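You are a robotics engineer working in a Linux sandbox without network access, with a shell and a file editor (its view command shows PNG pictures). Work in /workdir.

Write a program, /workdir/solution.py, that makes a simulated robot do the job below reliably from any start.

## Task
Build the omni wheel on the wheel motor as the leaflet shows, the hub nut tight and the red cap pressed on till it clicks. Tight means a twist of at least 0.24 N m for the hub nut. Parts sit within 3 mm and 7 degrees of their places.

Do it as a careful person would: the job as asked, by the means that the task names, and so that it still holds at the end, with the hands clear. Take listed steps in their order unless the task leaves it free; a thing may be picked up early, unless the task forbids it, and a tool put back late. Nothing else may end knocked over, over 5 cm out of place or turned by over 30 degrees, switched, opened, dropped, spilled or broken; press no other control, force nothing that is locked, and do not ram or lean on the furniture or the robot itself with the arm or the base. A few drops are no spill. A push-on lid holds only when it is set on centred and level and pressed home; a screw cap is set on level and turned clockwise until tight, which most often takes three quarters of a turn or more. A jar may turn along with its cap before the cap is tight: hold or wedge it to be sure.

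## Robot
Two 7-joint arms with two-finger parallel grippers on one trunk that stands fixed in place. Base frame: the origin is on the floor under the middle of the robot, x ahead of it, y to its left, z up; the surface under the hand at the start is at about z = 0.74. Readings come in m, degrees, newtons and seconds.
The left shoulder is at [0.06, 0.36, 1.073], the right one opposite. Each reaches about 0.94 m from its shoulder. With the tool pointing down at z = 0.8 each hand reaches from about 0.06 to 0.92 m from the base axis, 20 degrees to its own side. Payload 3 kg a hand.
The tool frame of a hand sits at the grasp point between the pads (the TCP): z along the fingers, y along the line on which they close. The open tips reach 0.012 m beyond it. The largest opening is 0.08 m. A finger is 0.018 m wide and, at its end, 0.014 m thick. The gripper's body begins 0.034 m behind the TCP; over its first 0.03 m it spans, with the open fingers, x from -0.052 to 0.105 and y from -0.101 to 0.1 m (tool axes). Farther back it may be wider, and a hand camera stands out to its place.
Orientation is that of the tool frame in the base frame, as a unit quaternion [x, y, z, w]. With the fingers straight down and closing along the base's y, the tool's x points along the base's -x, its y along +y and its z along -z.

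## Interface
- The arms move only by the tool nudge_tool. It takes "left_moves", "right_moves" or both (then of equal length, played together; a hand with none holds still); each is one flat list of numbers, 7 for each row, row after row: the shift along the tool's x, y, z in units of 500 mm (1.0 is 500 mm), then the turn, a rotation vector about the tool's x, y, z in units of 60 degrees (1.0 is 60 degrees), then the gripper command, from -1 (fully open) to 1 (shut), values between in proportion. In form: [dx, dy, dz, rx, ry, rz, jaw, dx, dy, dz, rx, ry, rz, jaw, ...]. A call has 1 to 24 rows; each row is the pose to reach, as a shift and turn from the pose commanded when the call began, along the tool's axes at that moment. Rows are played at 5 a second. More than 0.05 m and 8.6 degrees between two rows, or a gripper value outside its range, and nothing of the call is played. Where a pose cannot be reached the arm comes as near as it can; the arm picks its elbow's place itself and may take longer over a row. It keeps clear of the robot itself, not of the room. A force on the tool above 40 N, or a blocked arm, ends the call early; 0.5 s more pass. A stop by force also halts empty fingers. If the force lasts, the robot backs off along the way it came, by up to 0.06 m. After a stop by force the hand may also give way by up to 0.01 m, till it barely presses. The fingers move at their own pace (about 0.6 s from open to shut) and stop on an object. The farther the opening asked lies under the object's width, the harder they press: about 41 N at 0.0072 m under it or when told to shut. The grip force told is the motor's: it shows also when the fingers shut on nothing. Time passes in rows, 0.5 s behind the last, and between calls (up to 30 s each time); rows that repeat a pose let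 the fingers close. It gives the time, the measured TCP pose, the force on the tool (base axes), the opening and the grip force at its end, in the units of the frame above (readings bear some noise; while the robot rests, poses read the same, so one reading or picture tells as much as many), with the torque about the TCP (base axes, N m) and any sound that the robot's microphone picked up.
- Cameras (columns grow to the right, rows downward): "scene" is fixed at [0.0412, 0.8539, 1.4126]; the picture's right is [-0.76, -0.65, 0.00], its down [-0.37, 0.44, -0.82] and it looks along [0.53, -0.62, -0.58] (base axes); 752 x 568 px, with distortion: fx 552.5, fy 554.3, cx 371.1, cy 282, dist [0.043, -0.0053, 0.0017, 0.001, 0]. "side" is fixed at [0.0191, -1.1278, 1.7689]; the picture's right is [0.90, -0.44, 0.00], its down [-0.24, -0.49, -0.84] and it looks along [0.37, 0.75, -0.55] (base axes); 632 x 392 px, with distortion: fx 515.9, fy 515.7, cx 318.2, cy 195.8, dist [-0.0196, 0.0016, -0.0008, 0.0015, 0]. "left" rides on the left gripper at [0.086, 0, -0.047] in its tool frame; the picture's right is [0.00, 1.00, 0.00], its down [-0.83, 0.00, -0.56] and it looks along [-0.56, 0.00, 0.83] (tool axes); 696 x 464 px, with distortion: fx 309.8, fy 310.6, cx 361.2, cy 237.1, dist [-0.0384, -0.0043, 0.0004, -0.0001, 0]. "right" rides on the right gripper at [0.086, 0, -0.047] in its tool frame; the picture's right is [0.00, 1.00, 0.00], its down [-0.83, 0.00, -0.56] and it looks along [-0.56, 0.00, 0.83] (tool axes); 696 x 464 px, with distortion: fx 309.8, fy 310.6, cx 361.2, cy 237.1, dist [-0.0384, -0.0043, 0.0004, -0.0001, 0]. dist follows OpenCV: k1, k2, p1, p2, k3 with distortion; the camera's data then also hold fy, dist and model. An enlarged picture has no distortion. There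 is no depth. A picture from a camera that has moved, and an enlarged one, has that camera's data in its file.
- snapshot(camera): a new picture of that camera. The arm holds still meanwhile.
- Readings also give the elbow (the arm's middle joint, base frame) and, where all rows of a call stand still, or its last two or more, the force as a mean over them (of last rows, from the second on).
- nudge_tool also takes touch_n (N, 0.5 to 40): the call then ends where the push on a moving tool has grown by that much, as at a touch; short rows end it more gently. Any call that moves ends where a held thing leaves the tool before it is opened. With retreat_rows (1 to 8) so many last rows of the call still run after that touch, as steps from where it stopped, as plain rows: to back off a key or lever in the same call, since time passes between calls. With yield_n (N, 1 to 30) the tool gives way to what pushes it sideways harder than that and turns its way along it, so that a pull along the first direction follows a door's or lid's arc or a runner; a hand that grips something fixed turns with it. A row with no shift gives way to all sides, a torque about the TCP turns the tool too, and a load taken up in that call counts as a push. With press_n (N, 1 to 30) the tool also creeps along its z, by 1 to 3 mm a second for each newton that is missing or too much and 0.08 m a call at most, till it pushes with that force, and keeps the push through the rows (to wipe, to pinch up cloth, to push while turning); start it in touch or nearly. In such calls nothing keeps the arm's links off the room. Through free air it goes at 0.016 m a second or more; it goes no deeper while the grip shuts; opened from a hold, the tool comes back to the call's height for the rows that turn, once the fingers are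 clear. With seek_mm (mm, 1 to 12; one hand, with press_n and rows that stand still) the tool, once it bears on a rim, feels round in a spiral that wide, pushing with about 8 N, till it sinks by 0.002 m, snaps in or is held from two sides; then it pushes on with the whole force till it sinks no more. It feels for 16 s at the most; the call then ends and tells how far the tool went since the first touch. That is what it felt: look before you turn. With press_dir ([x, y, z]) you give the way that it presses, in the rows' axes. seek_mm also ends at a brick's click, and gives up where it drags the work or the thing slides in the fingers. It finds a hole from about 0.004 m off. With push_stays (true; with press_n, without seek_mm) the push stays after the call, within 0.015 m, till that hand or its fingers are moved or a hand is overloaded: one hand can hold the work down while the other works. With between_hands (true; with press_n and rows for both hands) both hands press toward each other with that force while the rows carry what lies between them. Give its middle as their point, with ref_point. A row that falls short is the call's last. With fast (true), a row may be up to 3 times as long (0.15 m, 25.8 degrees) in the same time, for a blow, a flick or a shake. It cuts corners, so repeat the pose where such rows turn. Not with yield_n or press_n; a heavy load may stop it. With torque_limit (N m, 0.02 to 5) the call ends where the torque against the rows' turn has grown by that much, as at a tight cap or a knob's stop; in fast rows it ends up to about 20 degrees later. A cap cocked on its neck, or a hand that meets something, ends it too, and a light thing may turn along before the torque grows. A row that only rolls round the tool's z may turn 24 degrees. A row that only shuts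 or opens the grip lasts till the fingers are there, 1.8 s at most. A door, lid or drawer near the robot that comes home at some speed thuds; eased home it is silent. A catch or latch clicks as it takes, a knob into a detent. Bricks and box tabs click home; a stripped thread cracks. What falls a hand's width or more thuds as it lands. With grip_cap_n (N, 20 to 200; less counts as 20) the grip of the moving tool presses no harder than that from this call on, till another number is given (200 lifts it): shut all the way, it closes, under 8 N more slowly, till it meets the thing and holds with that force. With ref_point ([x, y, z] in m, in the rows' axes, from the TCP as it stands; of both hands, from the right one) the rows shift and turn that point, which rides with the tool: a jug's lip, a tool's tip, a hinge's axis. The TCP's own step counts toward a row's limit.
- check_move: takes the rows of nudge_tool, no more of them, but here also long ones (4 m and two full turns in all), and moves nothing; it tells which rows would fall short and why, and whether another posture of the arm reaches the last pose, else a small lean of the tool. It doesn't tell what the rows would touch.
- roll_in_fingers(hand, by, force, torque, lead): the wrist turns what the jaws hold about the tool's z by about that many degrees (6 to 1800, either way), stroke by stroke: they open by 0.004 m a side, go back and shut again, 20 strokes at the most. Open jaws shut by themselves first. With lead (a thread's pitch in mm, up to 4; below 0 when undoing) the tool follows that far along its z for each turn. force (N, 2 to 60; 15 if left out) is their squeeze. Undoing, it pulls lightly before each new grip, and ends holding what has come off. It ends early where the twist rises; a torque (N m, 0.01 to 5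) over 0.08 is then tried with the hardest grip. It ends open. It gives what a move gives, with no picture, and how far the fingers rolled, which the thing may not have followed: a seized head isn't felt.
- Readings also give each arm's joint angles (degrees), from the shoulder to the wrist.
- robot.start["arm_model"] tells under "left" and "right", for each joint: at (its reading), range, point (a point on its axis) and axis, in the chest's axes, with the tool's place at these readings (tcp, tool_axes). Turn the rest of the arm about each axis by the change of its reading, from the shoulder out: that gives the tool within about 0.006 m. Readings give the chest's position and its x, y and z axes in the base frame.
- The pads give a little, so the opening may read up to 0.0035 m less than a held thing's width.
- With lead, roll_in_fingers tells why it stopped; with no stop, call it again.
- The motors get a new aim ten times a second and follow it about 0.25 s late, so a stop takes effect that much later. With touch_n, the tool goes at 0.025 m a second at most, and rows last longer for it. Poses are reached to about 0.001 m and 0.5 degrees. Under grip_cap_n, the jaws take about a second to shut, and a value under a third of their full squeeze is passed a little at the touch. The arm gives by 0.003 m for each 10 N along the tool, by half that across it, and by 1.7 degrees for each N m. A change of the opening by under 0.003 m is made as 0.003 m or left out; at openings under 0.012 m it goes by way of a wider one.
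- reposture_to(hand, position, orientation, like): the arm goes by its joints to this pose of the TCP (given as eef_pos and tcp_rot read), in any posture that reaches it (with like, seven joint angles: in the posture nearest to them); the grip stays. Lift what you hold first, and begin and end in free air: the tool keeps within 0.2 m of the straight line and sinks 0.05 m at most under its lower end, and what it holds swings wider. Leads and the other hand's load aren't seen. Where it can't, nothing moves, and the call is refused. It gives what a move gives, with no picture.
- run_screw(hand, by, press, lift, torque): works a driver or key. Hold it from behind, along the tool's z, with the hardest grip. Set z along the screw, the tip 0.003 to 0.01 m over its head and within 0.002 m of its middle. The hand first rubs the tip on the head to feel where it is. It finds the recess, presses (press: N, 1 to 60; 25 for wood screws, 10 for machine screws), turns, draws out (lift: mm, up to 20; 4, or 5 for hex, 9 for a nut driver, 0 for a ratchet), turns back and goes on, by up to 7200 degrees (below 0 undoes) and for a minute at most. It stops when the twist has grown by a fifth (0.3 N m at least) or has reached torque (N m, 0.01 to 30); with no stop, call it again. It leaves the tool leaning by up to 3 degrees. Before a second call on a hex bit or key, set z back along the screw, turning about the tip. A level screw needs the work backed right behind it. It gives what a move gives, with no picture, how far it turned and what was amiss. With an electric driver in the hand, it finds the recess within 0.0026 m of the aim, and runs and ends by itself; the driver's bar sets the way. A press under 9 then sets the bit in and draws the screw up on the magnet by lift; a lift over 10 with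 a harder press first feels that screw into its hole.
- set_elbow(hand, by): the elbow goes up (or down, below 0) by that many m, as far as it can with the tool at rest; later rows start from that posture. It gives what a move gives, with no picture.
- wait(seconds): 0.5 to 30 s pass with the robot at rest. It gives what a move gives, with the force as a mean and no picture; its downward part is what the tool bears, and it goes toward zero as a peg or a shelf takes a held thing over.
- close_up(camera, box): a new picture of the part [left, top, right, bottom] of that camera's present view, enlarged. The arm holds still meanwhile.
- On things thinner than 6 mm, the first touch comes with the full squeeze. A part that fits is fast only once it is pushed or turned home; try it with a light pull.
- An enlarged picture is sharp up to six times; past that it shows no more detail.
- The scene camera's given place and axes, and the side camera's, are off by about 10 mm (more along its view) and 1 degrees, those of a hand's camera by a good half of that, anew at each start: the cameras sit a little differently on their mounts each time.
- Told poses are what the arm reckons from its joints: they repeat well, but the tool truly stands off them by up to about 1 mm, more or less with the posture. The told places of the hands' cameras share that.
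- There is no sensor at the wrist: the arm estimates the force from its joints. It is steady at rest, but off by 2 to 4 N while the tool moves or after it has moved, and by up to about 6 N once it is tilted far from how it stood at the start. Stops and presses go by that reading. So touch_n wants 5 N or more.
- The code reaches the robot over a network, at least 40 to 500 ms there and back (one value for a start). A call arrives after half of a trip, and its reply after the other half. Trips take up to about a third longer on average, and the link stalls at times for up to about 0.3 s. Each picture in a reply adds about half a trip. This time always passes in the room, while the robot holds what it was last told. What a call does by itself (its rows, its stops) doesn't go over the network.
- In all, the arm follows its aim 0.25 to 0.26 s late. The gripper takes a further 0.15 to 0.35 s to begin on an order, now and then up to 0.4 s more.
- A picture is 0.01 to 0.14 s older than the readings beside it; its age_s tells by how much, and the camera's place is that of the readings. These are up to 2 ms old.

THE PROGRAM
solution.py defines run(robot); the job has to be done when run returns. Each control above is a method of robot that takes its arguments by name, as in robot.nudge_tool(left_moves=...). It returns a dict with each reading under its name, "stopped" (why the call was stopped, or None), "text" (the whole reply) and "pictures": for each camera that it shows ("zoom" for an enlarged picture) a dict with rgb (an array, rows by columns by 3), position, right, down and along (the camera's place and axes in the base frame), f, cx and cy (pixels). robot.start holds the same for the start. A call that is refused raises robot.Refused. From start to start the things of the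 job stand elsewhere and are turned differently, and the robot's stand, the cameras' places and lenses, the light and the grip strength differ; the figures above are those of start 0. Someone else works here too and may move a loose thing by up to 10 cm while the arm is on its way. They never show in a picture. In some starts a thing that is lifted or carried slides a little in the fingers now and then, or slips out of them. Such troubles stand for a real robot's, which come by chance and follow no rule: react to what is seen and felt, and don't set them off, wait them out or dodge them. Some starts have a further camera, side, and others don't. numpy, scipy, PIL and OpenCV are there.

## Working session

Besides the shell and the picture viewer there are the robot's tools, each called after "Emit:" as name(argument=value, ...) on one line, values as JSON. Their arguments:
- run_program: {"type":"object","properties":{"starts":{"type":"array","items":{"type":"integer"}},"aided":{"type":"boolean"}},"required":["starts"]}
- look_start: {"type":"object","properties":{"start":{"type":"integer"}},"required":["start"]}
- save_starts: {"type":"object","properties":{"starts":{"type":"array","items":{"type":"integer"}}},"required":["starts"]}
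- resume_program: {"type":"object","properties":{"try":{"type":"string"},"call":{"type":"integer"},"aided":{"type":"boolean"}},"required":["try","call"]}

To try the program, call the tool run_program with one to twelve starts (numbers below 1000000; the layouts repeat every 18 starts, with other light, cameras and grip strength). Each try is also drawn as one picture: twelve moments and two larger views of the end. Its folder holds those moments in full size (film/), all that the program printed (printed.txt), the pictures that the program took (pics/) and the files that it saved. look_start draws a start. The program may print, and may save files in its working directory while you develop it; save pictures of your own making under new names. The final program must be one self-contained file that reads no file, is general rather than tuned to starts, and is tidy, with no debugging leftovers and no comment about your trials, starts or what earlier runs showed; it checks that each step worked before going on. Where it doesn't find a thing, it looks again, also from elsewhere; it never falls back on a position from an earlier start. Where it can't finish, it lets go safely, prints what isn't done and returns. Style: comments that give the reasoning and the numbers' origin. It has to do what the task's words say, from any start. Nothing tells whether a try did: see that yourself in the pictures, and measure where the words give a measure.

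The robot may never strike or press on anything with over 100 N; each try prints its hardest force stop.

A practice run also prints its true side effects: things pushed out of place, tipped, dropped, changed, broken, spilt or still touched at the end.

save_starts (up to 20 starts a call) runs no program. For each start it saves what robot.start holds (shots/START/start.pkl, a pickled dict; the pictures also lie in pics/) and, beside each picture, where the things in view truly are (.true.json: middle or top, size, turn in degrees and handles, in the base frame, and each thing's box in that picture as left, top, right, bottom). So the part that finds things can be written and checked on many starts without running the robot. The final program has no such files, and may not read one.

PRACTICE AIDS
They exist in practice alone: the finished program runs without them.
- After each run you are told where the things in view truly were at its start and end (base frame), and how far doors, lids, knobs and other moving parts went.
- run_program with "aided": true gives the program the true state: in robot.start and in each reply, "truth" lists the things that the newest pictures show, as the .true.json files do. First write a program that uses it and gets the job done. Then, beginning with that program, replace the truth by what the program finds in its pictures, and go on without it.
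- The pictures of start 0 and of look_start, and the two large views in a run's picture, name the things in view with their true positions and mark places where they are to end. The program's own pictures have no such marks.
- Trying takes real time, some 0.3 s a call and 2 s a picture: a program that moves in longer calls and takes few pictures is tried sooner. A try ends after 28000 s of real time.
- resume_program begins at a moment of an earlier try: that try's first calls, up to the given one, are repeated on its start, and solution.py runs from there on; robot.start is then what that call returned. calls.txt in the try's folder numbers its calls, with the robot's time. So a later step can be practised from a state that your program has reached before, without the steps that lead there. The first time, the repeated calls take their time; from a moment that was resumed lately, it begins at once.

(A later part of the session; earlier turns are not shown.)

View /workdir/dev/s.png

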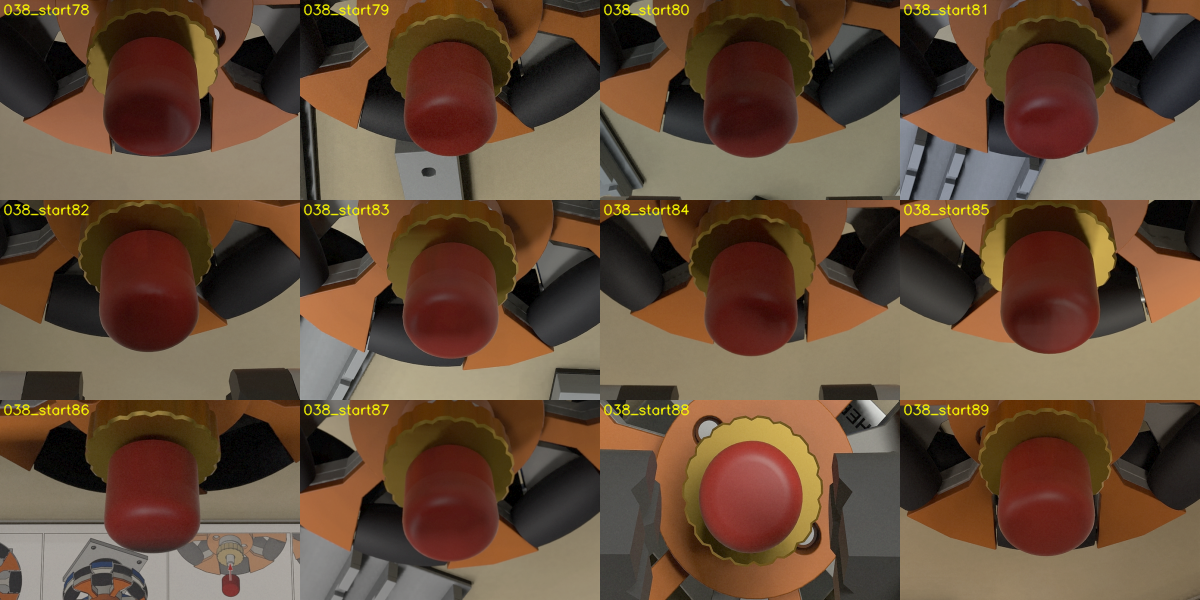

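```bash
cd /workdir && md5sum solution.py && wc -l solution.py && python3 dev/lint.py solution.py; ls -d runs/038_*; for d in runs/038_*/; do echo "== $d  calls: $(wc -l < $d/calls.txt)"; cat $d/printed.txt | tail -3; grep -n -i "snapshot\|close_up" $d/calls.txt | cut -c1-100; done
```

```text
4adb9493eb02319e14b0ffd182f79ab8  solution.py
2208 solution.py
const _
def run
undefined []
runs/038_start78
runs/038_start79
runs/038_start80
runs/038_start81
runs/038_start82
runs/038_start83
runs/038_start84
runs/038_start85
runs/038_start86
runs/038_start87
runs/038_start88
runs/038_start89
== runs/038_start78/  calls: 564
The wheel is built, the nut is tight and the cap has clicked.
4:4 5.0 s snapshot
5:5 5.8 s close_up
9:9 11.4 s close_up
10:10 11.7 s close_up
15:15 23.1 s close_up
16:16 23.4 s close_up
19:19 29.0 s snapshot
20:20 29.7 s close_up
21:21 31.0 s close_up
22:22 32.9 s close_up
23:23 34.4 s close_up
24:24 35.2 s close_up
25:25 36.0 s close_up
29:29 42.6 s snapshot
30:30 43.1 s close_up
31:31 44.4 s close_up
32:32 46.1 s close_up
38:38 60.3 s close_up
47:47 74.9 s close_up
48:48 75.5 s close_up
55:55 84.3 s close_up
61:61 95.2 s close_up
70:70 109.0 s close_up
71:71 109.5 s close_up
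78:78 118.6 s close_up
85:85 131.1 s close_up
94:94 142.9 s close_up
95:95 144.2 s close_up
102:102 156.3 s close_up
107:107 161.8 s close_up
116:116 176.8 s close_up
117:117 177.3 s close_up
124:124 185.2 s close_up
129:129 191.1 s close_up
138:138 205.3 s close_up
139:139 205.8 s close_up
146:146 214.1 s close_up
151:151 220.0 s close_up
160:160 234.5 s close_up
161:161 235.0 s close_up
168:168 243.1 s close_up
174:174 252.2 s close_up
183:183 265.5 s close_up
184:184 266.0 s close_up
191:191 274.4 s close_up
196:196 279.1 s close_up
205:205 292.3 s close_up
206:206 292.9 s close_up
213:213 301.1 s close_up
218:218 305.3 s close_up
227:227 318.4 s close_up
228:228 319.0 s close_up
235:235 327.6 s close_up
242:242 339.1 s close_up
251:251 352.3 s close_up
252:252 354.2 s close_up
262:262 373.4 s close_up
267:267 378.2 s close_up
277:277 394.1 s close_up
278:278 395.0 s close_up
285:285 403.0 s close_up
290:290 408.7 s close_up
300:300 424.8 s close_up
301:301 425.3 s close_up
308:308 433.8 s close_up
313:313 439.5 s close_up
323:323 455.5 s close_up
324:324 456.0 s close_up
331:331 464.2 s close_up
337:337 475.4 s close_up
346:346 488.7 s close_up
347:347 489.4 s close_up
354:354 497.7 s close_up
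359:359 502.0 s close_up
368:368 515.9 s close_up
369:369 516.5 s close_up
376:376 524.7 s close_up
381:381 529.4 s close_up
395:395 553.3 s snapshot
396:396 562.9 s close_up
399:399 568.2 s close_up
402:402 573.4 s snapshot
407:407 579.4 s close_up
423:423 605.2 s close_up
432:432 618.7 s close_up
433:433 619.2 s close_up
440:440 627.6 s close_up
445:445 634.5 s close_up
454:454 647.9 s close_up
455:455 648.9 s close_up
462:462 659.9 s close_up
467:467 666.4 s close_up
476:476 679.6 s close_up
477:477 680.3 s close_up
484:484 690.9 s close_up
489:489 698.7 s close_up
498:498 711.3 s close_up
499:499 712.0 s close_up
506:506 721.5 s close_up
511:511 729.3 s close_up
512:512 730.0 s close_up
517:517 804.9 s close_up
522:522 879.3 s close_up
543:543 905.2 s close_up
552:552 917.8 s close_up
553:553 918.4 s close_up
563:563 931.1 s close_up
== runs/038_start79/  calls: 582
The wheel is built, the nut is tight and the cap has clicked.
4:4 4.2 s snapshot
5:5 5.0 s close_up
9:9 10.8 s close_up
10:10 11.0 s close_up
15:15 21.1 s close_up
16:16 21.4 s close_up
19:19 26.1 s snapshot
20:20 26.8 s close_up
21:21 28.0 s close_up
22:22 29.6 s close_up
23:23 30.9 s close_up
24:24 32.4 s close_up
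25:25 33.6 s close_up
26:26 34.4 s close_up
27:27 35.1 s close_up
31:31 42.0 s snapshot
32:32 42.4 s close_up
35:35 47.8 s snapshot
40:40 67.2 s close_up
47:47 74.3 s snapshot
48:48 76.3 s close_up
51:51 80.6 s close_up
54:54 87.2 s snapshot
61:61 109.7 s close_up
77:77 134.5 s close_up
86:86 147.0 s close_up
87:87 147.5 s close_up
94:94 156.6 s close_up
100:100 166.9 s close_up
109:109 179.5 s close_up
110:110 180.0 s close_up
117:117 188.3 s close_up
123:123 198.7 s close_up
132:132 210.1 s close_up
133:133 210.8 s close_up
140:140 222.7 s close_up
145:145 228.3 s close_up
154:154 242.5 s close_up
155:155 242.9 s close_up
162:162 250.5 s close_up
167:167 255.8 s close_up
177:177 272.0 s close_up
178:178 272.6 s close_up
185:185 280.4 s close_up
190:190 286.0 s close_up
199:199 300.2 s close_up
200:200 300.7 s close_up
207:207 308.4 s close_up
213:213 317.9 s close_up
222:222 331.5 s close_up
223:223 331.9 s close_up
230:230 339.6 s close_up
235:235 343.7 s close_up
244:244 356.1 s close_up
245:245 356.8 s close_up
252:252 364.5 s close_up
259:259 377.5 s close_up
268:268 391.7 s close_up
269:269 392.2 s close_up
276:276 399.9 s close_up
282:282 408.4 s close_up
291:291 421.7 s close_up
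292:292 423.0 s close_up
299:299 434.7 s close_up
305:305 446.0 s close_up
314:314 459.9 s close_up
315:315 460.6 s close_up
322:322 468.7 s close_up
327:327 473.5 s close_up
336:336 488.1 s close_up
337:337 488.7 s close_up
344:344 496.7 s close_up
349:349 502.2 s close_up
358:358 516.5 s close_up
359:359 517.0 s close_up
366:366 524.9 s close_up
371:371 531.5 s close_up
380:380 543.9 s close_up
381:381 544.4 s close_up
388:388 552.5 s close_up
394:394 564.4 s close_up
404:404 579.6 s close_up
405:405 580.1 s close_up
412:412 588.4 s close_up
415:415 591.4 s snapshot
421:421 604.0 s close_up
437:437 631.1 s close_up
447:447 646.4 s close_up
448:448 646.9 s close_up
455:455 655.1 s close_up
460:460 660.0 s close_up
469:469 673.0 s close_up
470:470 674.1 s close_up
477:477 685.0 s close_up
485:485 700.8 s close_up
494:494 714.4 s close_up
495:495 715.0 s close_up
502:502 725.8 s close_up
508:508 738.6 s close_up
517:517 751.4 s close_up
518:518 752.0 s close_up
525:525 761.5 s close_up
530:530 767.2 s close_up
531:531 768.0 s close_up
536:536 841.2 s close_up
541:541 914.5 s close_up
562:562 941.1 s close_up
571:571 952.9 s close_up
572:572 953.5 s close_up
581:581 966.6 s close_up
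== runs/038_start80/  calls: 567
The wheel is built, the nut is tight and the cap has clicked.
4:4 5.0 s snapshot
5:5 5.7 s close_up
9:9 12.3 s close_up
10:10 12.5 s close_up
15:15 23.8 s close_up
16:16 23.9 s close_up
19:19 30.1 s snapshot
20:20 30.8 s close_up
21:21 31.9 s close_up
22:22 33.8 s close_up
23:23 35.1 s close_up
24:24 36.1 s close_up
25:25 36.8 s close_up
29:29 43.3 s snapshot
30:30 43.6 s close_up
31:31 45.3 s close_up
34:34 49.2 s snapshot
39:39 65.3 s close_up
52:52 86.6 s snapshot
57:57 99.4 s close_up
73:73 124.3 s close_up
82:82 137.2 s close_up
83:83 137.5 s close_up
90:90 146.0 s close_up
95:95 152.7 s close_up
104:104 164.8 s close_up
105:105 165.2 s close_up
112:112 173.6 s close_up
118:118 182.3 s close_up
127:127 194.0 s close_up
128:128 194.9 s close_up
135:135 206.1 s close_up
140:140 210.5 s close_up
149:149 223.5 s close_up
150:150 223.8 s close_up
157:157 231.2 s close_up
162:162 235.3 s close_up
171:171 248.3 s close_up
172:172 248.7 s close_up
179:179 256.4 s close_up
184:184 261.3 s close_up
194:194 277.3 s close_up
195:195 277.6 s close_up
202:202 285.0 s close_up
208:208 294.9 s close_up
217:217 307.7 s close_up
218:218 308.2 s close_up
225:225 316.0 s close_up
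230:230 320.8 s close_up
239:239 334.4 s close_up
240:240 334.9 s close_up
247:247 342.6 s close_up
254:254 355.1 s close_up
263:263 369.1 s close_up
264:264 369.6 s close_up
271:271 377.3 s close_up
276:276 382.4 s close_up
285:285 394.9 s close_up
286:286 396.1 s close_up
293:293 406.9 s close_up
298:298 412.5 s close_up
307:307 424.5 s close_up
308:308 424.9 s close_up
315:315 432.3 s close_up
320:320 436.1 s close_up
329:329 449.2 s close_up
330:330 449.5 s close_up
337:337 457.2 s close_up
342:342 462.3 s close_up
351:351 475.9 s close_up
352:352 476.3 s close_up
359:359 484.2 s close_up
364:364 489.5 s close_up
374:374 504.3 s close_up
375:375 504.8 s close_up
382:382 512.2 s close_up
388:388 523.2 s close_up
397:397 535.6 s close_up
398:398 536.0 s close_up
405:405 543.9 s close_up
410:410 547.4 s close_up
419:419 559.9 s close_up
420:420 560.2 s close_up
427:427 567.8 s close_up
433:433 579.3 s close_up
442:442 592.9 s close_up
443:443 593.7 s close_up
450:450 604.0 s close_up
453:453 607.0 s snapshot
461:461 626.2 s snapshot
462:462 632.2 s close_up
465:465 636.9 s close_up
470:470 643.8 s close_up
479:479 656.8 s close_up
480:480 657.3 s close_up
487:487 667.1 s close_up
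493:493 679.2 s close_up
502:502 691.6 s close_up
503:503 692.2 s close_up
510:510 701.2 s close_up
515:515 706.4 s close_up
516:516 707.1 s close_up
521:521 781.3 s close_up
526:526 853.8 s close_up
547:547 879.9 s close_up
556:556 891.5 s close_up
557:557 892.0 s close_up
566:566 904.1 s close_up
== runs/038_start81/  calls: 551
The wheel is built, the nut is tight and the cap has clicked.
4:4 5.7 s snapshot
5:5 7.2 s close_up
9:9 14.9 s close_up
10:10 15.8 s close_up
15:15 28.7 s close_up
16:16 29.5 s close_up
19:19 36.0 s snapshot
20:20 37.3 s close_up
21:21 39.0 s close_up
22:22 41.3 s close_up
23:23 43.2 s close_up
24:24 45.1 s close_up
25:25 46.3 s close_up
26:26 47.5 s close_up
30:30 56.6 s snapshot
31:31 57.6 s close_up
32:32 59.7 s close_up
38:38 78.6 s close_up
48:48 97.9 s close_up
61:61 123.5 s close_up
71:71 142.3 s close_up
72:72 143.4 s close_up
79:79 155.2 s close_up
85:85 169.7 s close_up
94:94 187.6 s close_up
95:95 188.8 s close_up
102:102 201.0 s close_up
108:108 215.2 s close_up
117:117 231.9 s close_up
118:118 233.5 s close_up
125:125 248.3 s close_up
130:130 256.2 s close_up
139:139 274.8 s close_up
140:140 275.9 s close_up
147:147 286.9 s close_up
152:152 294.4 s close_up
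162:162 314.8 s close_up
163:163 315.8 s close_up
170:170 326.4 s close_up
175:175 334.4 s close_up
184:184 352.9 s close_up
185:185 353.9 s close_up
192:192 364.8 s close_up
199:199 378.5 s close_up
208:208 395.9 s close_up
209:209 396.9 s close_up
216:216 407.9 s close_up
221:221 414.6 s close_up
230:230 432.1 s close_up
231:231 433.2 s close_up
238:238 444.2 s close_up
244:244 457.8 s close_up
253:253 475.6 s close_up
254:254 476.5 s close_up
261:261 487.3 s close_up
266:266 496.1 s close_up
275:275 512.8 s close_up
276:276 515.0 s close_up
286:286 538.6 s close_up
291:291 546.2 s close_up
301:301 566.4 s close_up
302:302 567.4 s close_up
309:309 578.2 s close_up
314:314 585.4 s close_up
323:323 602.9 s close_up
324:324 604.1 s close_up
331:331 615.6 s close_up
337:337 626.7 s close_up
346:346 643.9 s close_up
347:347 645.0 s close_up
354:354 656.0 s close_up
359:359 662.5 s close_up
368:368 679.5 s close_up
369:369 680.6 s close_up
376:376 691.7 s close_up
383:383 708.0 s close_up
392:392 726.0 s close_up
393:393 727.2 s close_up
400:400 739.2 s close_up
405:405 747.4 s close_up
415:415 767.0 s close_up
416:416 768.2 s close_up
423:423 779.3 s close_up
428:428 789.5 s close_up
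437:437 805.3 s close_up
438:438 807.2 s close_up
445:445 821.3 s close_up
452:452 839.2 s close_up
461:461 855.8 s close_up
462:462 857.1 s close_up
469:469 870.2 s close_up
477:477 892.3 s close_up
486:486 908.3 s close_up
487:487 909.5 s close_up
494:494 921.5 s close_up
499:499 932.3 s close_up
500:500 933.6 s close_up
505:505 1012.5 s close_up
510:510 1091.9 s close_up
531:531 1127.5 s close_up
540:540 1143.7 s close_up
541:541 1144.9 s close_up
550:550 1161.7 s close_up
== runs/038_start82/  calls: 565
The wheel is built, the nut is tight and the cap has clicked.
4:4 6.1 s snapshot
5:5 7.2 s close_up
9:9 13.8 s close_up
10:10 14.3 s close_up
15:15 27.1 s close_up
16:16 27.7 s close_up
19:19 33.4 s snapshot
20:20 34.5 s close_up
21:21 36.0 s close_up
22:22 37.9 s close_up
23:23 39.7 s close_up
24:24 41.9 s close_up
25:25 42.9 s close_up
26:26 43.8 s close_up
30:30 51.8 s snapshot
31:31 52.5 s close_up
32:32 54.8 s close_up
35:35 60.6 s snapshot
41:41 86.6 s close_up
59:59 129.0 s close_up
68:68 144.5 s close_up
69:69 145.4 s close_up
76:76 156.3 s close_up
82:82 168.8 s close_up
91:91 184.3 s close_up
92:92 185.2 s close_up
99:99 195.9 s close_up
106:106 211.1 s close_up
115:115 227.2 s close_up
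116:116 228.7 s close_up
123:123 242.7 s close_up
130:130 258.6 s close_up
139:139 273.9 s close_up
140:140 274.9 s close_up
147:147 284.6 s close_up
152:152 289.7 s close_up
161:161 305.5 s close_up
162:162 306.4 s close_up
169:169 316.3 s close_up
174:174 322.9 s close_up
183:183 339.4 s close_up
184:184 340.3 s close_up
191:191 350.2 s close_up
196:196 356.0 s close_up
206:206 374.9 s close_up
207:207 375.8 s close_up
214:214 385.4 s close_up
221:221 401.6 s close_up
231:231 420.5 s close_up
232:232 421.5 s close_up
239:239 431.2 s close_up
244:244 438.3 s close_up
253:253 453.6 s close_up
254:254 454.6 s close_up
261:261 464.6 s close_up
266:266 473.4 s close_up
275:275 489.0 s close_up
276:276 491.2 s close_up
283:283 504.6 s close_up
289:289 517.5 s close_up
298:298 532.5 s close_up
299:299 533.4 s close_up
306:306 543.5 s close_up
311:311 549.4 s close_up
320:320 565.4 s close_up
321:321 566.3 s close_up
328:328 576.4 s close_up
333:333 582.0 s close_up
343:343 600.4 s close_up
344:344 601.3 s close_up
351:351 611.5 s close_up
356:356 618.6 s close_up
365:365 633.9 s close_up
366:366 634.9 s close_up
373:373 644.6 s close_up
378:378 651.2 s close_up
388:388 670.2 s close_up
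389:389 671.1 s close_up
396:396 681.1 s close_up
401:401 695.1 s snapshot
407:407 709.3 s close_up
423:423 739.5 s close_up
433:433 758.0 s close_up
434:434 759.0 s close_up
441:441 769.2 s close_up
446:446 775.2 s close_up
455:455 790.8 s close_up
456:456 792.4 s close_up
463:463 805.7 s close_up
469:469 820.3 s close_up
478:478 836.1 s close_up
479:479 837.1 s close_up
486:486 849.8 s close_up
491:491 858.5 s close_up
500:500 873.9 s close_up
501:501 875.0 s close_up
508:508 885.9 s close_up
513:513 892.6 s close_up
514:514 893.9 s close_up
519:519 968.5 s close_up
524:524 1042.8 s close_up
545:545 1073.6 s close_up
554:554 1087.7 s close_up
555:555 1088.7 s close_up
564:564 1104.7 s close_up
== runs/038_start83/  calls: 557
The wheel is built, the nut is tight and the cap has clicked.
4:4 4.5 s snapshot
5:5 5.3 s close_up
9:9 11.2 s close_up
10:10 11.5 s close_up
15:15 21.7 s close_up
16:16 21.9 s close_up
19:19 27.3 s snapshot
20:20 28.1 s close_up
21:21 29.4 s close_up
22:22 31.4 s close_up
23:23 32.6 s close_up
24:24 34.1 s close_up
25:25 34.7 s close_up
26:26 35.4 s close_up
30:30 42.4 s snapshot
31:31 42.9 s close_up
32:32 44.5 s close_up
35:35 49.4 s snapshot
40:40 70.5 s close_up
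54:54 94.6 s snapshot
59:59 109.9 s close_up
74:74 132.7 s close_up
83:83 145.9 s close_up
84:84 146.4 s close_up
91:91 155.3 s close_up
97:97 167.7 s close_up
106:106 181.7 s close_up
107:107 182.2 s close_up
114:114 190.9 s close_up
120:120 201.2 s close_up
129:129 213.1 s close_up
130:130 214.1 s close_up
137:137 225.9 s close_up
143:143 236.2 s close_up
152:152 249.1 s close_up
153:153 249.6 s close_up
160:160 257.9 s close_up
165:165 261.8 s close_up
174:174 275.7 s close_up
175:175 276.4 s close_up
182:182 284.5 s close_up
187:187 288.8 s close_up
196:196 303.4 s close_up
197:197 303.9 s close_up
204:204 312.0 s close_up
209:209 317.0 s close_up
219:219 332.8 s close_up
220:220 333.3 s close_up
227:227 341.2 s close_up
232:232 347.8 s close_up
242:242 365.0 s close_up
< truncated lines 615-696 >
101:101 165.0 s close_up
110:110 177.9 s close_up
111:111 178.5 s close_up
118:118 190.4 s close_up
123:123 195.9 s close_up
132:132 208.3 s close_up
133:133 208.8 s close_up
140:140 216.5 s close_up
145:145 221.5 s close_up
154:154 235.9 s close_up
155:155 236.4 s close_up
162:162 244.4 s close_up
167:167 248.7 s close_up
177:177 264.2 s close_up
178:178 264.6 s close_up
185:185 272.3 s close_up
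190:190 278.8 s close_up
199:199 292.8 s close_up
200:200 293.3 s close_up
207:207 301.1 s close_up
212:212 305.9 s close_up
222:222 322.2 s close_up
223:223 322.7 s close_up
230:230 330.3 s close_up
237:237 343.6 s close_up
247:247 359.0 s close_up
248:248 359.4 s close_up
255:255 367.7 s close_up
260:260 372.8 s close_up
269:269 385.7 s close_up
270:270 387.4 s close_up
277:277 399.4 s close_up
282:282 404.2 s close_up
292:292 419.8 s close_up
293:293 420.2 s close_up
300:300 428.1 s close_up
306:306 437.7 s close_up
315:315 451.5 s close_up
316:316 452.0 s close_up
323:323 459.8 s close_up
328:328 464.0 s close_up
337:337 477.6 s close_up
338:338 478.3 s close_up
345:345 486.0 s close_up
350:350 490.8 s close_up
359:359 504.1 s close_up
360:360 504.5 s close_up
367:367 512.4 s close_up
372:372 516.5 s close_up
382:382 533.2 s close_up
383:383 533.8 s close_up
390:390 541.8 s close_up
395:395 548.8 s close_up
405:405 563.8 s close_up
406:406 564.4 s close_up
413:413 572.3 s close_up
420:420 585.0 s close_up
429:429 596.6 s close_up
430:430 597.6 s close_up
437:437 609.9 s close_up
443:443 621.6 s close_up
452:452 633.5 s close_up
453:453 634.0 s close_up
460:460 644.5 s close_up
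465:465 652.6 s close_up
474:474 664.7 s close_up
475:475 665.3 s close_up
482:482 674.7 s close_up
487:487 681.4 s close_up
488:488 682.3 s close_up
493:493 755.1 s close_up
498:498 827.8 s close_up
519:519 854.2 s close_up
528:528 866.0 s close_up
529:529 866.6 s close_up
538:538 879.2 s close_up
== runs/038_start85/  calls: 543
The wheel is built, the nut is tight and the cap has clicked.
4:4 3.5 s snapshot
5:5 4.2 s close_up
9:9 9.3 s close_up
10:10 9.4 s close_up
15:15 19.0 s close_up
16:16 19.1 s close_up
19:19 23.9 s snapshot
20:20 24.4 s close_up
21:21 25.4 s close_up
22:22 27.2 s close_up
23:23 28.4 s close_up
24:24 29.6 s close_up
25:25 30.1 s close_up
26:26 30.7 s close_up
30:30 36.3 s snapshot
31:31 36.6 s close_up
32:32 38.2 s close_up
38:38 53.0 s close_up
47:47 65.5 s close_up
48:48 66.0 s close_up
55:55 74.0 s close_up
61:61 84.7 s close_up
70:70 97.2 s close_up
71:71 97.5 s close_up
78:78 105.4 s close_up
83:83 110.8 s close_up
92:92 122.1 s close_up
93:93 123.3 s close_up
100:100 134.6 s close_up
105:105 140.4 s close_up
114:114 152.0 s close_up
115:115 152.3 s close_up
122:122 159.6 s close_up
127:127 162.5 s close_up
136:136 174.2 s close_up
137:137 174.5 s close_up
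144:144 181.7 s close_up
149:149 185.2 s close_up
159:159 200.3 s close_up
160:160 200.6 s close_up
167:167 207.9 s close_up
172:172 214.1 s close_up
181:181 226.4 s close_up
182:182 226.7 s close_up
189:189 233.9 s close_up
195:195 245.0 s close_up
204:204 258.6 s close_up
205:205 259.0 s close_up
212:212 266.1 s close_up
217:217 271.0 s close_up
227:227 286.1 s close_up
228:228 286.5 s close_up
235:235 293.8 s close_up
240:240 298.8 s close_up
249:249 312.0 s close_up
250:250 313.4 s close_up
260:260 331.9 s close_up
265:265 336.9 s close_up
275:275 350.7 s close_up
276:276 351.0 s close_up
283:283 358.4 s close_up
288:288 364.1 s close_up
297:297 377.6 s close_up
298:298 378.2 s close_up
305:305 385.4 s close_up
310:310 390.2 s close_up
320:320 404.9 s close_up
321:321 405.4 s close_up
328:328 412.7 s close_up
334:334 423.4 s close_up
343:343 436.0 s close_up
344:344 436.5 s close_up
351:351 444.1 s close_up
356:356 447.7 s close_up
365:365 460.1 s close_up
366:366 460.4 s close_up
373:373 468.0 s close_up
378:378 472.4 s close_up
387:387 485.1 s close_up
388:388 485.4 s close_up
395:395 492.8 s close_up
402:402 505.1 s close_up
411:411 517.1 s close_up
412:412 517.9 s close_up
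419:419 528.0 s close_up
425:425 539.1 s close_up
432:432 545.4 s snapshot
433:433 548.1 s close_up
436:436 551.3 s close_up
441:441 557.9 s close_up
450:450 570.3 s close_up
451:451 570.8 s close_up
461:461 586.1 s close_up
467:467 598.0 s close_up
476:476 609.8 s close_up
477:477 610.3 s close_up
484:484 618.6 s close_up
489:489 623.7 s close_up
490:490 624.2 s close_up
495:495 700.1 s close_up
500:500 774.3 s close_up
523:523 806.1 s close_up
532:532 816.2 s close_up
533:533 816.7 s close_up
542:542 828.5 s close_up
== runs/038_start86/  calls: 569
The wheel is built, the nut is tight and the cap has clicked.
4:4 6.0 s snapshot
5:5 7.0 s close_up
9:9 13.5 s close_up
10:10 13.9 s close_up
15:15 25.8 s close_up
16:16 26.1 s close_up
19:19 32.9 s snapshot
20:20 33.7 s close_up
21:21 35.0 s close_up
22:22 37.1 s close_up
23:23 38.8 s close_up
24:24 39.7 s close_up
25:25 40.5 s close_up
29:29 49.4 s snapshot
30:30 50.1 s close_up
31:31 52.1 s close_up
34:34 58.6 s snapshot
39:39 78.0 s close_up
56:56 113.5 s close_up
65:65 127.9 s close_up
66:66 128.5 s close_up
73:73 138.7 s close_up
80:80 156.4 s close_up
89:89 170.3 s close_up
90:90 170.8 s close_up
97:97 180.4 s close_up
102:102 186.3 s close_up
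111:111 199.3 s close_up
112:112 200.3 s close_up
119:119 212.6 s close_up
124:124 218.9 s close_up
133:133 233.9 s close_up
134:134 234.5 s close_up
141:141 243.3 s close_up
146:146 249.0 s close_up
156:156 266.2 s close_up
157:157 266.8 s close_up
164:164 275.6 s close_up
169:169 281.7 s close_up
178:178 296.8 s close_up
179:179 297.5 s close_up
186:186 306.2 s close_up
191:191 312.9 s close_up
201:201 330.5 s close_up
202:202 331.2 s close_up
209:209 340.0 s close_up
214:214 347.0 s close_up
224:224 365.5 s close_up
225:225 366.2 s close_up
232:232 375.8 s close_up
237:237 382.7 s close_up
247:247 400.5 s close_up
248:248 401.2 s close_up
255:255 410.0 s close_up
260:260 417.0 s close_up
269:269 429.2 s close_up
270:270 431.0 s close_up
277:277 443.8 s close_up
282:282 449.3 s close_up
291:291 463.9 s close_up
292:292 464.5 s close_up
299:299 473.4 s close_up
304:304 478.5 s close_up
314:314 495.5 s close_up
315:315 496.1 s close_up
322:322 504.7 s close_up
327:327 510.7 s close_up
337:337 527.1 s close_up
338:338 527.8 s close_up
345:345 537.3 s close_up
350:350 544.5 s close_up
360:360 561.9 s close_up
361:361 562.5 s close_up
368:368 571.4 s close_up
373:373 578.0 s close_up
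383:383 595.7 s close_up
384:384 596.3 s close_up
391:391 605.4 s close_up
399:399 624.1 s close_up
408:408 638.4 s close_up
409:409 639.0 s close_up
416:416 648.0 s close_up
422:422 659.0 s close_up
431:431 672.3 s close_up
432:432 673.6 s close_up
439:439 685.2 s close_up
448:448 694.1 s close_up
457:457 705.2 s close_up
458:458 706.8 s close_up
465:465 718.7 s close_up
470:470 726.8 s close_up
479:479 741.2 s close_up
480:480 741.9 s close_up
487:487 753.0 s close_up
493:493 765.4 s close_up
502:502 780.4 s close_up
503:503 781.1 s close_up
510:510 791.3 s close_up
516:516 804.7 s close_up
517:517 805.6 s close_up
522:522 884.3 s close_up
527:527 962.2 s close_up
549:549 996.4 s close_up
558:558 1009.3 s close_up
559:559 1010.0 s close_up
568:568 1023.7 s close_up
== runs/038_start87/  calls: 536
The wheel is built, the nut is tight and the cap has clicked.
4:4 4.0 s snapshot
5:5 4.9 s close_up
9:9 11.5 s close_up
10:10 11.8 s close_up
15:15 23.3 s close_up
16:16 23.6 s close_up
19:19 28.8 s snapshot
20:20 29.6 s close_up
21:21 30.9 s close_up
22:22 32.8 s close_up
23:23 34.3 s close_up
24:24 36.0 s close_up
25:25 37.0 s close_up
29:29 44.2 s snapshot
30:30 44.7 s close_up
31:31 46.7 s close_up
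32:32 48.2 s close_up
35:35 52.4 s snapshot
40:40 70.6 s close_up
56:56 100.8 s close_up
65:65 114.7 s close_up
66:66 115.3 s close_up
73:73 124.3 s close_up
79:79 134.6 s close_up
88:88 148.2 s close_up
89:89 148.7 s close_up
96:96 157.9 s close_up
103:103 170.1 s close_up
112:112 182.3 s close_up
113:113 183.4 s close_up
120:120 195.7 s close_up
125:125 201.7 s close_up
134:134 216.3 s close_up
135:135 216.8 s close_up
142:142 225.1 s close_up
147:147 230.9 s close_up
156:156 246.4 s close_up
157:157 247.0 s close_up
164:164 255.2 s close_up
170:170 265.2 s close_up
179:179 279.3 s close_up
180:180 279.9 s close_up
187:187 288.4 s close_up
192:192 293.7 s close_up
201:201 307.6 s close_up
202:202 308.2 s close_up
209:209 316.6 s close_up
214:214 321.0 s close_up
223:223 335.6 s close_up
224:224 336.1 s close_up
231:231 344.4 s close_up
236:236 349.9 s close_up
245:245 364.9 s close_up
246:246 365.5 s close_up
253:253 374.0 s close_up
260:260 385.6 s close_up
269:269 400.0 s close_up
270:270 401.4 s close_up
277:277 414.5 s close_up
282:282 419.7 s close_up
292:292 436.7 s close_up
293:293 437.4 s close_up
300:300 446.0 s close_up
305:305 451.9 s close_up
314:314 466.8 s close_up
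315:315 467.5 s close_up
322:322 476.2 s close_up
328:328 486.1 s close_up
337:337 500.6 s close_up
338:338 501.1 s close_up
345:345 509.5 s close_up
350:350 513.7 s close_up
359:359 527.4 s close_up
360:360 528.0 s close_up
367:367 536.9 s close_up
372:372 541.9 s close_up
381:381 556.0 s close_up
382:382 556.6 s close_up
389:389 565.4 s close_up
394:394 570.0 s close_up
403:403 584.6 s close_up
404:404 585.1 s close_up
411:411 593.5 s close_up
418:418 607.2 s close_up
427:427 620.3 s close_up
428:428 621.3 s close_up
435:435 632.2 s close_up
440:440 640.9 s close_up
449:449 654.0 s close_up
450:450 654.7 s close_up
457:457 665.3 s close_up
462:462 673.6 s close_up
471:471 686.8 s close_up
472:472 687.7 s close_up
479:479 697.3 s close_up
484:484 703.1 s close_up
485:485 704.0 s close_up
490:490 782.8 s close_up
495:495 859.6 s close_up
516:516 886.2 s close_up
525:525 899.0 s close_up
526:526 899.7 s close_up
535:535 912.6 s close_up
== runs/038_start88/  calls: 545
The wheel is built, the nut is tight and the cap has clicked.
4:4 3.9 s snapshot
5:5 4.9 s close_up
10:10 14.5 s snapshot
15:15 24.9 s close_up
16:16 25.3 s close_up
21:21 36.4 s close_up
22:22 36.7 s close_up
25:25 42.2 s snapshot
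26:26 42.9 s close_up
27:27 44.1 s close_up
28:28 46.1 s close_up
29:29 47.8 s close_up
30:30 48.4 s close_up
31:31 49.1 s close_up
32:32 49.9 s close_up
36:36 56.4 s snapshot
37:37 56.8 s close_up
38:38 58.3 s close_up
39:39 59.5 s close_up
42:42 63.9 s snapshot
47:47 83.6 s close_up
64:64 118.6 s close_up
73:73 133.6 s close_up
74:74 134.1 s close_up
81:81 143.1 s close_up
86:86 150.9 s close_up
95:95 164.8 s close_up
96:96 165.4 s close_up
103:103 175.2 s close_up
108:108 182.2 s close_up
117:117 194.0 s close_up
118:118 195.1 s close_up
125:125 207.5 s close_up
130:130 214.3 s close_up
139:139 227.9 s close_up
140:140 228.5 s close_up
147:147 236.8 s close_up
152:152 241.6 s close_up
161:161 255.8 s close_up
162:162 256.4 s close_up
169:169 264.8 s close_up
174:174 269.5 s close_up
183:183 284.0 s close_up
184:184 284.6 s close_up
191:191 293.1 s close_up
197:197 303.2 s close_up
206:206 317.5 s close_up
207:207 318.0 s close_up
214:214 326.6 s close_up
219:219 332.3 s close_up
229:229 349.1 s close_up
230:230 349.7 s close_up
237:237 358.1 s close_up
244:244 374.2 s close_up
254:254 391.2 s close_up
255:255 392.0 s close_up
262:262 400.7 s close_up
267:267 407.4 s close_up
276:276 420.8 s close_up
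277:277 422.5 s close_up
284:284 434.4 s close_up
289:289 439.5 s close_up
298:298 453.3 s close_up
299:299 453.9 s close_up
306:306 462.4 s close_up
311:311 468.1 s close_up
321:321 485.1 s close_up
322:322 485.6 s close_up
329:329 494.1 s close_up
336:336 507.0 s close_up
345:345 521.4 s close_up
346:346 522.0 s close_up
353:353 530.4 s close_up
358:358 535.1 s close_up
367:367 548.6 s close_up
368:368 549.2 s close_up
375:375 557.8 s close_up
380:380 564.4 s close_up
389:389 578.8 s close_up
390:390 579.4 s close_up
397:397 588.6 s close_up
402:402 593.7 s close_up
411:411 608.0 s close_up
412:412 608.7 s close_up
419:419 617.2 s close_up
426:426 632.0 s close_up
435:435 645.4 s close_up
436:436 646.9 s close_up
443:443 658.2 s close_up
448:448 665.5 s close_up
457:457 678.5 s close_up
458:458 679.2 s close_up
465:465 690.3 s close_up
470:470 699.6 s close_up
479:479 712.5 s close_up
480:480 713.3 s close_up
487:487 722.8 s close_up
492:492 730.7 s close_up
493:493 731.6 s close_up
498:498 809.7 s close_up
503:503 887.0 s close_up
525:525 921.0 s close_up
534:534 933.8 s close_up
535:535 934.5 s close_up
544:544 948.0 s close_up
== runs/038_start89/  calls: 530
The wheel is built, the nut is tight and the cap has clicked.
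4:4 4.6 s snapshot
5:5 5.4 s close_up
9:9 10.7 s close_up
10:10 10.8 s close_up
15:15 20.4 s close_up
16:16 20.6 s close_up
19:19 25.3 s snapshot
20:20 26.0 s close_up
21:21 27.1 s close_up
22:22 29.0 s close_up
23:23 30.6 s close_up
24:24 31.5 s close_up
28:28 38.3 s snapshot
29:29 38.7 s close_up
30:30 40.0 s close_up
31:31 41.2 s close_up
36:36 53.5 s close_up
45:45 65.6 s close_up
46:46 66.2 s close_up
53:53 74.2 s close_up
59:59 84.0 s close_up
68:68 96.4 s close_up
69:69 96.8 s close_up
76:76 105.0 s close_up
81:81 110.1 s close_up
90:90 121.5 s close_up
91:91 122.5 s close_up
98:98 134.0 s close_up
103:103 139.2 s close_up
113:113 154.2 s close_up
114:114 154.7 s close_up
121:121 162.3 s close_up
126:126 167.0 s close_up
136:136 182.0 s close_up
137:137 182.5 s close_up
144:144 190.1 s close_up
149:149 195.1 s close_up
159:159 209.4 s close_up
160:160 209.8 s close_up
167:167 217.4 s close_up
173:173 226.4 s close_up
182:182 238.5 s close_up
183:183 238.9 s close_up
190:190 246.4 s close_up
195:195 250.0 s close_up
204:204 262.6 s close_up
205:205 263.1 s close_up
212:212 270.7 s close_up
217:217 274.6 s close_up
226:226 287.1 s close_up
227:227 287.5 s close_up
234:234 294.9 s close_up
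241:241 305.5 s close_up
250:250 317.6 s close_up
251:251 319.0 s close_up
260:260 336.3 s close_up
261:261 338.4 s close_up
268:268 349.4 s close_up
273:273 353.4 s close_up
283:283 368.2 s close_up
284:284 368.6 s close_up
291:291 376.3 s close_up
296:296 381.5 s close_up
305:305 394.7 s close_up
306:306 395.2 s close_up
313:313 403.1 s close_up
318:318 408.4 s close_up
327:327 422.4 s close_up
328:328 422.8 s close_up
335:335 430.3 s close_up
340:340 435.2 s close_up
350:350 450.4 s close_up
351:351 450.8 s close_up
358:358 458.4 s close_up
365:365 468.4 s close_up
374:374 480.7 s close_up
375:375 481.1 s close_up
382:382 488.8 s close_up
387:387 492.1 s close_up
396:396 505.0 s close_up
397:397 505.4 s close_up
404:404 513.1 s close_up
410:410 523.1 s close_up
419:419 535.4 s close_up
420:420 536.2 s close_up
427:427 546.7 s close_up
433:433 559.1 s close_up
442:442 572.4 s close_up
443:443 572.8 s close_up
450:450 583.2 s close_up
456:456 595.5 s close_up
465:465 607.3 s close_up
466:466 608.0 s close_up
473:473 616.7 s close_up
478:478 623.4 s close_up
479:479 624.1 s close_up
484:484 701.5 s close_up
489:489 777.7 s close_up
510:510 803.9 s close_up
519:519 815.0 s close_up
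520:520 815.4 s close_up
529:529 827.5 s close_up
```

```bash
cd /workdir && d=$(ls -d runs/038_*79*/ | head -1); ls $d; head -40 $d/calls.txt | cut -c1-260; echo ...; grep -n -i "stop\|force\|left the\|slip" $d/calls.txt | cut -c1-260 | head -40
```

```text
calls.txt
film
film.png
pics
printed.txt
solution.py
1 2.2 s nudge_tool
2 2.3 s check_move
3 4.0 s nudge_tool
4 4.2 s snapshot
5 5.0 s close_up
6 6.9 s check_move
7 9.5 s nudge_tool
8 10.6 s wait
9 10.8 s close_up
10 11.0 s close_up
11 15.8 s nudge_tool
12 15.9 s check_move
13 19.9 s nudge_tool
14 21.0 s wait
15 21.1 s close_up
16 21.4 s close_up
17 24.4 s check_move
18 26.0 s nudge_tool
19 26.1 s snapshot
20 26.8 s close_up
21 28.0 s close_up
22 29.6 s close_up
23 30.9 s close_up
24 32.4 s close_up
25 33.6 s close_up
26 34.4 s close_up
27 35.1 s close_up
28 38.8 s nudge_tool
29 38.9 s check_move
30 41.8 s nudge_tool
31 42.0 s snapshot
32 42.4 s close_up
33 45.2 s check_move
34 47.7 s nudge_tool
35 47.8 s snapshot
36 61.9 s check_move
37 62.1 s check_move
38 65.9 s nudge_tool
39 67.0 s wait
40 67.2 s close_up
...
```

```bash
cd /workdir && for d in runs/038_*/; do echo "$d $(grep snapshot $d/calls.txt | awk '{printf "%s ",$1}')"; done; grep -n "snapshot" solution.py; ls runs/038_start78/pics | head -30; ls runs/038_start78/pics | wc -l
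```

```text
runs/038_start78/ 4 19 29 395 402 
runs/038_start79/ 4 19 31 35 47 54 415 
runs/038_start80/ 4 19 29 34 52 453 461 
runs/038_start81/ 4 19 30 
runs/038_start82/ 4 19 30 35 401 
runs/038_start83/ 4 19 30 35 54 
runs/038_start84/ 4 19 30 34 
runs/038_start85/ 4 19 30 432 
runs/038_start86/ 4 19 29 34 
runs/038_start87/ 4 19 29 35 
runs/038_start88/ 4 10 25 36 42 
runs/038_start89/ 4 19 28 
1019:            picture = self.robot.snapshot(camera=self.side)["pictures"][self.side]
000_left.json
000_left.png
000_right.json
000_right.png
000_scene.json
000_scene.png
000_side.json
000_side.png
004_left.json
004_left.png
006_zoom.json
006_zoom.png
011_zoom.json
011_zoom.png
012_zoom.json
012_zoom.png
019_zoom.json
019_zoom.png
020_zoom.json
020_zoom.png
024_right.json
024_right.png
025_zoom.json
025_zoom.png
026_zoom.json
026_zoom.png
027_zoom.json
027_zoom.png
028_zoom.json
028_zoom.png
222
```

```bash
cd /workdir && grep -n "^def \|^class \|^    def " solution.py | sed -n 1,220p
```

```text
31:def pose(axes=None, at=(0, 0, 0)):
39:def shift(x=0.0, y=0.0, z=0.0):
43:def turn(axis, degrees):
51:def carry(T, points):
55:def raised(T, height):
59:def no_lower_than(z, T):
63:def unit(v):
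67:def nudged(T, step):
72:def step_between(A, B):
77:def apart(A, B):
83:def heading(v):
87:def levelled(T):
91:def angle_between(a, b):
95:def wrapped(degrees):
103:class Shape:
106:    def __init__(self, spacing=2.0):
114:    def _edge(self, points, tangents, frame):
119:    def _fractions(self, length, least=2):
123:    def line(self, a, b, frame=None):
129:    def ring(self, radius, z, x=0.0, y=0.0, frame=None):
135:    def solid(self, corners, z0, z1, frame=None):
148:    def outline(self, corners, heights, frame=None):
155:    def box(self, x0, x1, y0, y1, z0, z1, edges_at=(), frame=None):
159:    def lathe(self, profile, frame=None):
169:    def add(self, other, frame, edges=True):
180:    def cloud(self):
189:    def core(self):
193:    def edges_from(self, eye):
206:    def hides(self, points, eye):
223:    def distance(self, points):
250:def motor_shape():
263:def lettering_shape():
271:def add_star(shape, first, z0, z1, notched):
273:    def by_gap(out, side):
276:    def mirrored(corners):
289:def plate_shape(name):
301:def roller_shape():
307:def dowel_shape():
314:def spacer_shape():
318:def nut_shape():
324:def cap_shape():
330:def wheel_shape():
335:def rack_shape():
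342:def block_shape():
346:def leaflet_shape():
369:def both_fingers(finger, opening):
374:def finger_edges(opening):
383:def finger_solids(opening, margin=1.0):
392:def hand_body():
408:class View:
411:    def __init__(self, picture):
430:    def eye(self):
433:    def project(self, points):
438:    def inside(self, pixels, margin=4):
441:    def sees(self, points, blinds=()):
448:    def look_up(self, image, points):
452:    def tone_at(self, points):
455:    def slopes(self):
470:def sample(image, pixels):
475:def visible_edges(shape, T, view, blinds=()):
486:def match_edges(view, pixels, normals, reach):
509:def edge_equations(shape, T, view, blinds, reach):
519:def robust_solve(rows, offset, weight, width, so_far):
531:def leeway(shifts, turns, axes=None):
537:def edge_support(shape, T, views, blinds=(), within=0.35 * MM):
547:def fit(shape, T, views, spread, blinds=(), reach=2 * MM):
562:def edge_maps(view, blur):
576:def sweep(shape, guesses, shifts, grid, views, blinds=(), possible=True):
598:def disc_of_shifts(radius, grid, axes=np.eye(3)[:2]):
604:def search(shape, guesses, shifts, grid, views, spread, blinds=(), keep=3, possible=True):
614:def other_edges(things, view):
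649:def hue_picture(view):
654:def bench_points(z):
658:def bench_hue(view, bench_z):
665:def likeness(hues, model):
670:def footprint(half, yaw, grown):
679:def patches(view, hues, model, z, half, most=4):
701:def candidates(name, view, hues, bench_z):
708:def pin_down(name, shape, rough, view, radius, spread, blinds=()):
723:def turned_to_holes(name, T, views):
736:def tone_picture(kind, view, hues):
746:def middle_of(kind):
750:def radius_of(kind):
754:def rests(kind):
766:def attitudes(kind, rest, period, grid, tilts):
775:def telling(shape, T, view):
792:class Trouble(Exception):
796:class GiveUp(Exception):
800:def hand_pose(at, yaw=0.0, pitch=0.0, roll=0.0):
805:def lean_and_yaw(T):
812:class Joints:
815:    def __init__(self, model, chest):
823:    def forward(self, q):
838:    def solve(self, goals, q):
859:class Arm:
862:    def __init__(self, robot, side):
876:    def read(self, reply):
885:    def bearing(self, point):
888:    def wound_yaw(self, T):
894:    def between(self, A, B, fractions):
905:    def rows_between(self, A, B, step=ROW_SHIFT):
911:    def postures(self, poses):
917:    def moves(self, poses, jaws):
926:    def out_of_reach(self, route):
938:    def play(self, poses, jaws=None, **options):
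954:    def go(self, *route, jaw=None, step=ROW_SHIFT):
964:    def home_in(self, T, **options):
969:    def feel_down(self, T, past=4 * MM):
976:    def press_down(self, force, rows, **options):
983:    def roll(self, **options):
993:    def straighten(self):
1005:    def set_jaw(self, opening, **options):
1008:    def rest(self, seconds=0.5):
1011:    def looking_at(self, point, distance, yaw, pitch=0.0, roll=0.0):
1016:    def picture(self, points=None):
1038:def ball(centre, radius):
1055:class Thing:
1061:    def shape(self):
1065:    def at(self):
1069:def filled(kind):
1078:def span(shape, T, margin):
1083:def cover(things, view):
1093:class Bench:
1094:    def __init__(self, robot):
1105:    def loose(self, kind):
1108:    def on(self, holder):
1111:    def blinds(self, *but):
1114:    def cloud(self, *but):
1117:    def move(self, thing, T):
1123:    def forget(self, thing):
1126:    def clearance(self, shape, T, cloud, most=0.03):
1134:    def detour(self, arm, A, B):
1156:    def route(self, arm, goal, direct=False):
1178:    def make_room(self, arm):
1183:    def out_of_reach(self, arm, route):
1187:    def travel(self, arm, goal, jaw=None):
1197:    def park(self, arm):
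1204:    def look_at(self, point, distance, yaws=range(0, 360, 45), arms=None, dislike=lambda eye: 0):
1225:    def overview(self, arm):
1233:    def spot(self, arm, kind, view, hues, spread=ON_BENCH):
1255:    def count_contents(self, holder, view, zoom):
1263:    def survey(self, kinds, about=None):
1276:    def locate(self, kind, about, sockets):
1295:    def first_looks(self, arm, kind, point, hunches):
1311:    def second_look(self, kind, T, first):
1329:    def evidence(self, kind, T, view):
1339:    def examine(self, kind, rough, views):
1361:    def laid_flat(self, kind, T):
1371:    def to_things(self, points):
1375:    def gaps(self, points):
1378:    def may_lie(self, kind, guesses, shifts):
1385:    def can_rest(self, kind, T):
1391:    def hidden(self, kind, T, eye):
1397:    def enlarge(self, arm, kind, T):
1401:    def refit(self, holder, view):
1409:    def unexplained(self, view):
1422:    def sightings(self, kind, point, view):
1463:    def free_spots(self, part):
1482:    def get_bearings(self):
1499:    def find_leaflet(self, view, spread):
1507:    def calibrate(self, arm):
1539:class Grip:
1548:def tips_at(frame, pitch=0.0):
1554:def grips_for(kind):
1590:def rough_grips(part):
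1602:def symmetries(kind):
1612:def alike(kind, A, B):
1620:def vacant(places, things):
1625:class Plan:
1634:def backed_off(T, distance):
1639:def much_the_same(A, B):
1644:def crowding(bench, T, opening, cloud):
1661:def in_line_with_shaft(bench, T):
1666:def reach_costs(arm, poses):
1673:def options(bench, parts, goals, grips=None, turns=None):
1701:def first_in_reach(bench, plans):
1737:class Builder:
1738:    def __init__(self, robot):
1747:    def get_ready(self):
1753:    def built(self, kind):
1756:    def top_plate(self):
1759:    def stacked(self, kind):
1765:    def seats(self, kind):
1785:    def lose(self, thing, near):
1789:    def look_for(self, kind):
1804:    def parts_for(self, kind):
1815:    def confirm(self, arm, part):
1834:    def pick_up(self, plan):
1859:    def check_grip(self):
1866:    def measure_hold(self, arm):
1883:    def measure_wheel(self, arm):
1903:    def lower_in(self, target, entry):
1926:    def set_in(self):
1952:    def click_cap(self, arm):
1958:    def check_seated(self, arm, part):
1974:    def set_down(self, goal, holder=None):
1980:    def let_go(self, T, holder):
1989:    def shift_aside(self, part):
2006:    def fish_out(self, part, spots):
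2020:    def clear_round_motor(self):
2032:    def put_on(self, kind):
2045:    def nut_height(self, arm, nut):
2056:    def tighten(self):
2080:    def wring(arm):
2093:    def lacking(self):
2097:    def next_step(self):
2106:    def free_hands(self):
2122:    def check_open_rollers(self):
2133:    def press_level(self, plate):
2149:    def take_stock(self):
2160:    def persist(self, step):
2170:    def build(self):
2177:    def stand_clear(self):
2191:    def undone(self):
2197:def run(robot):
```

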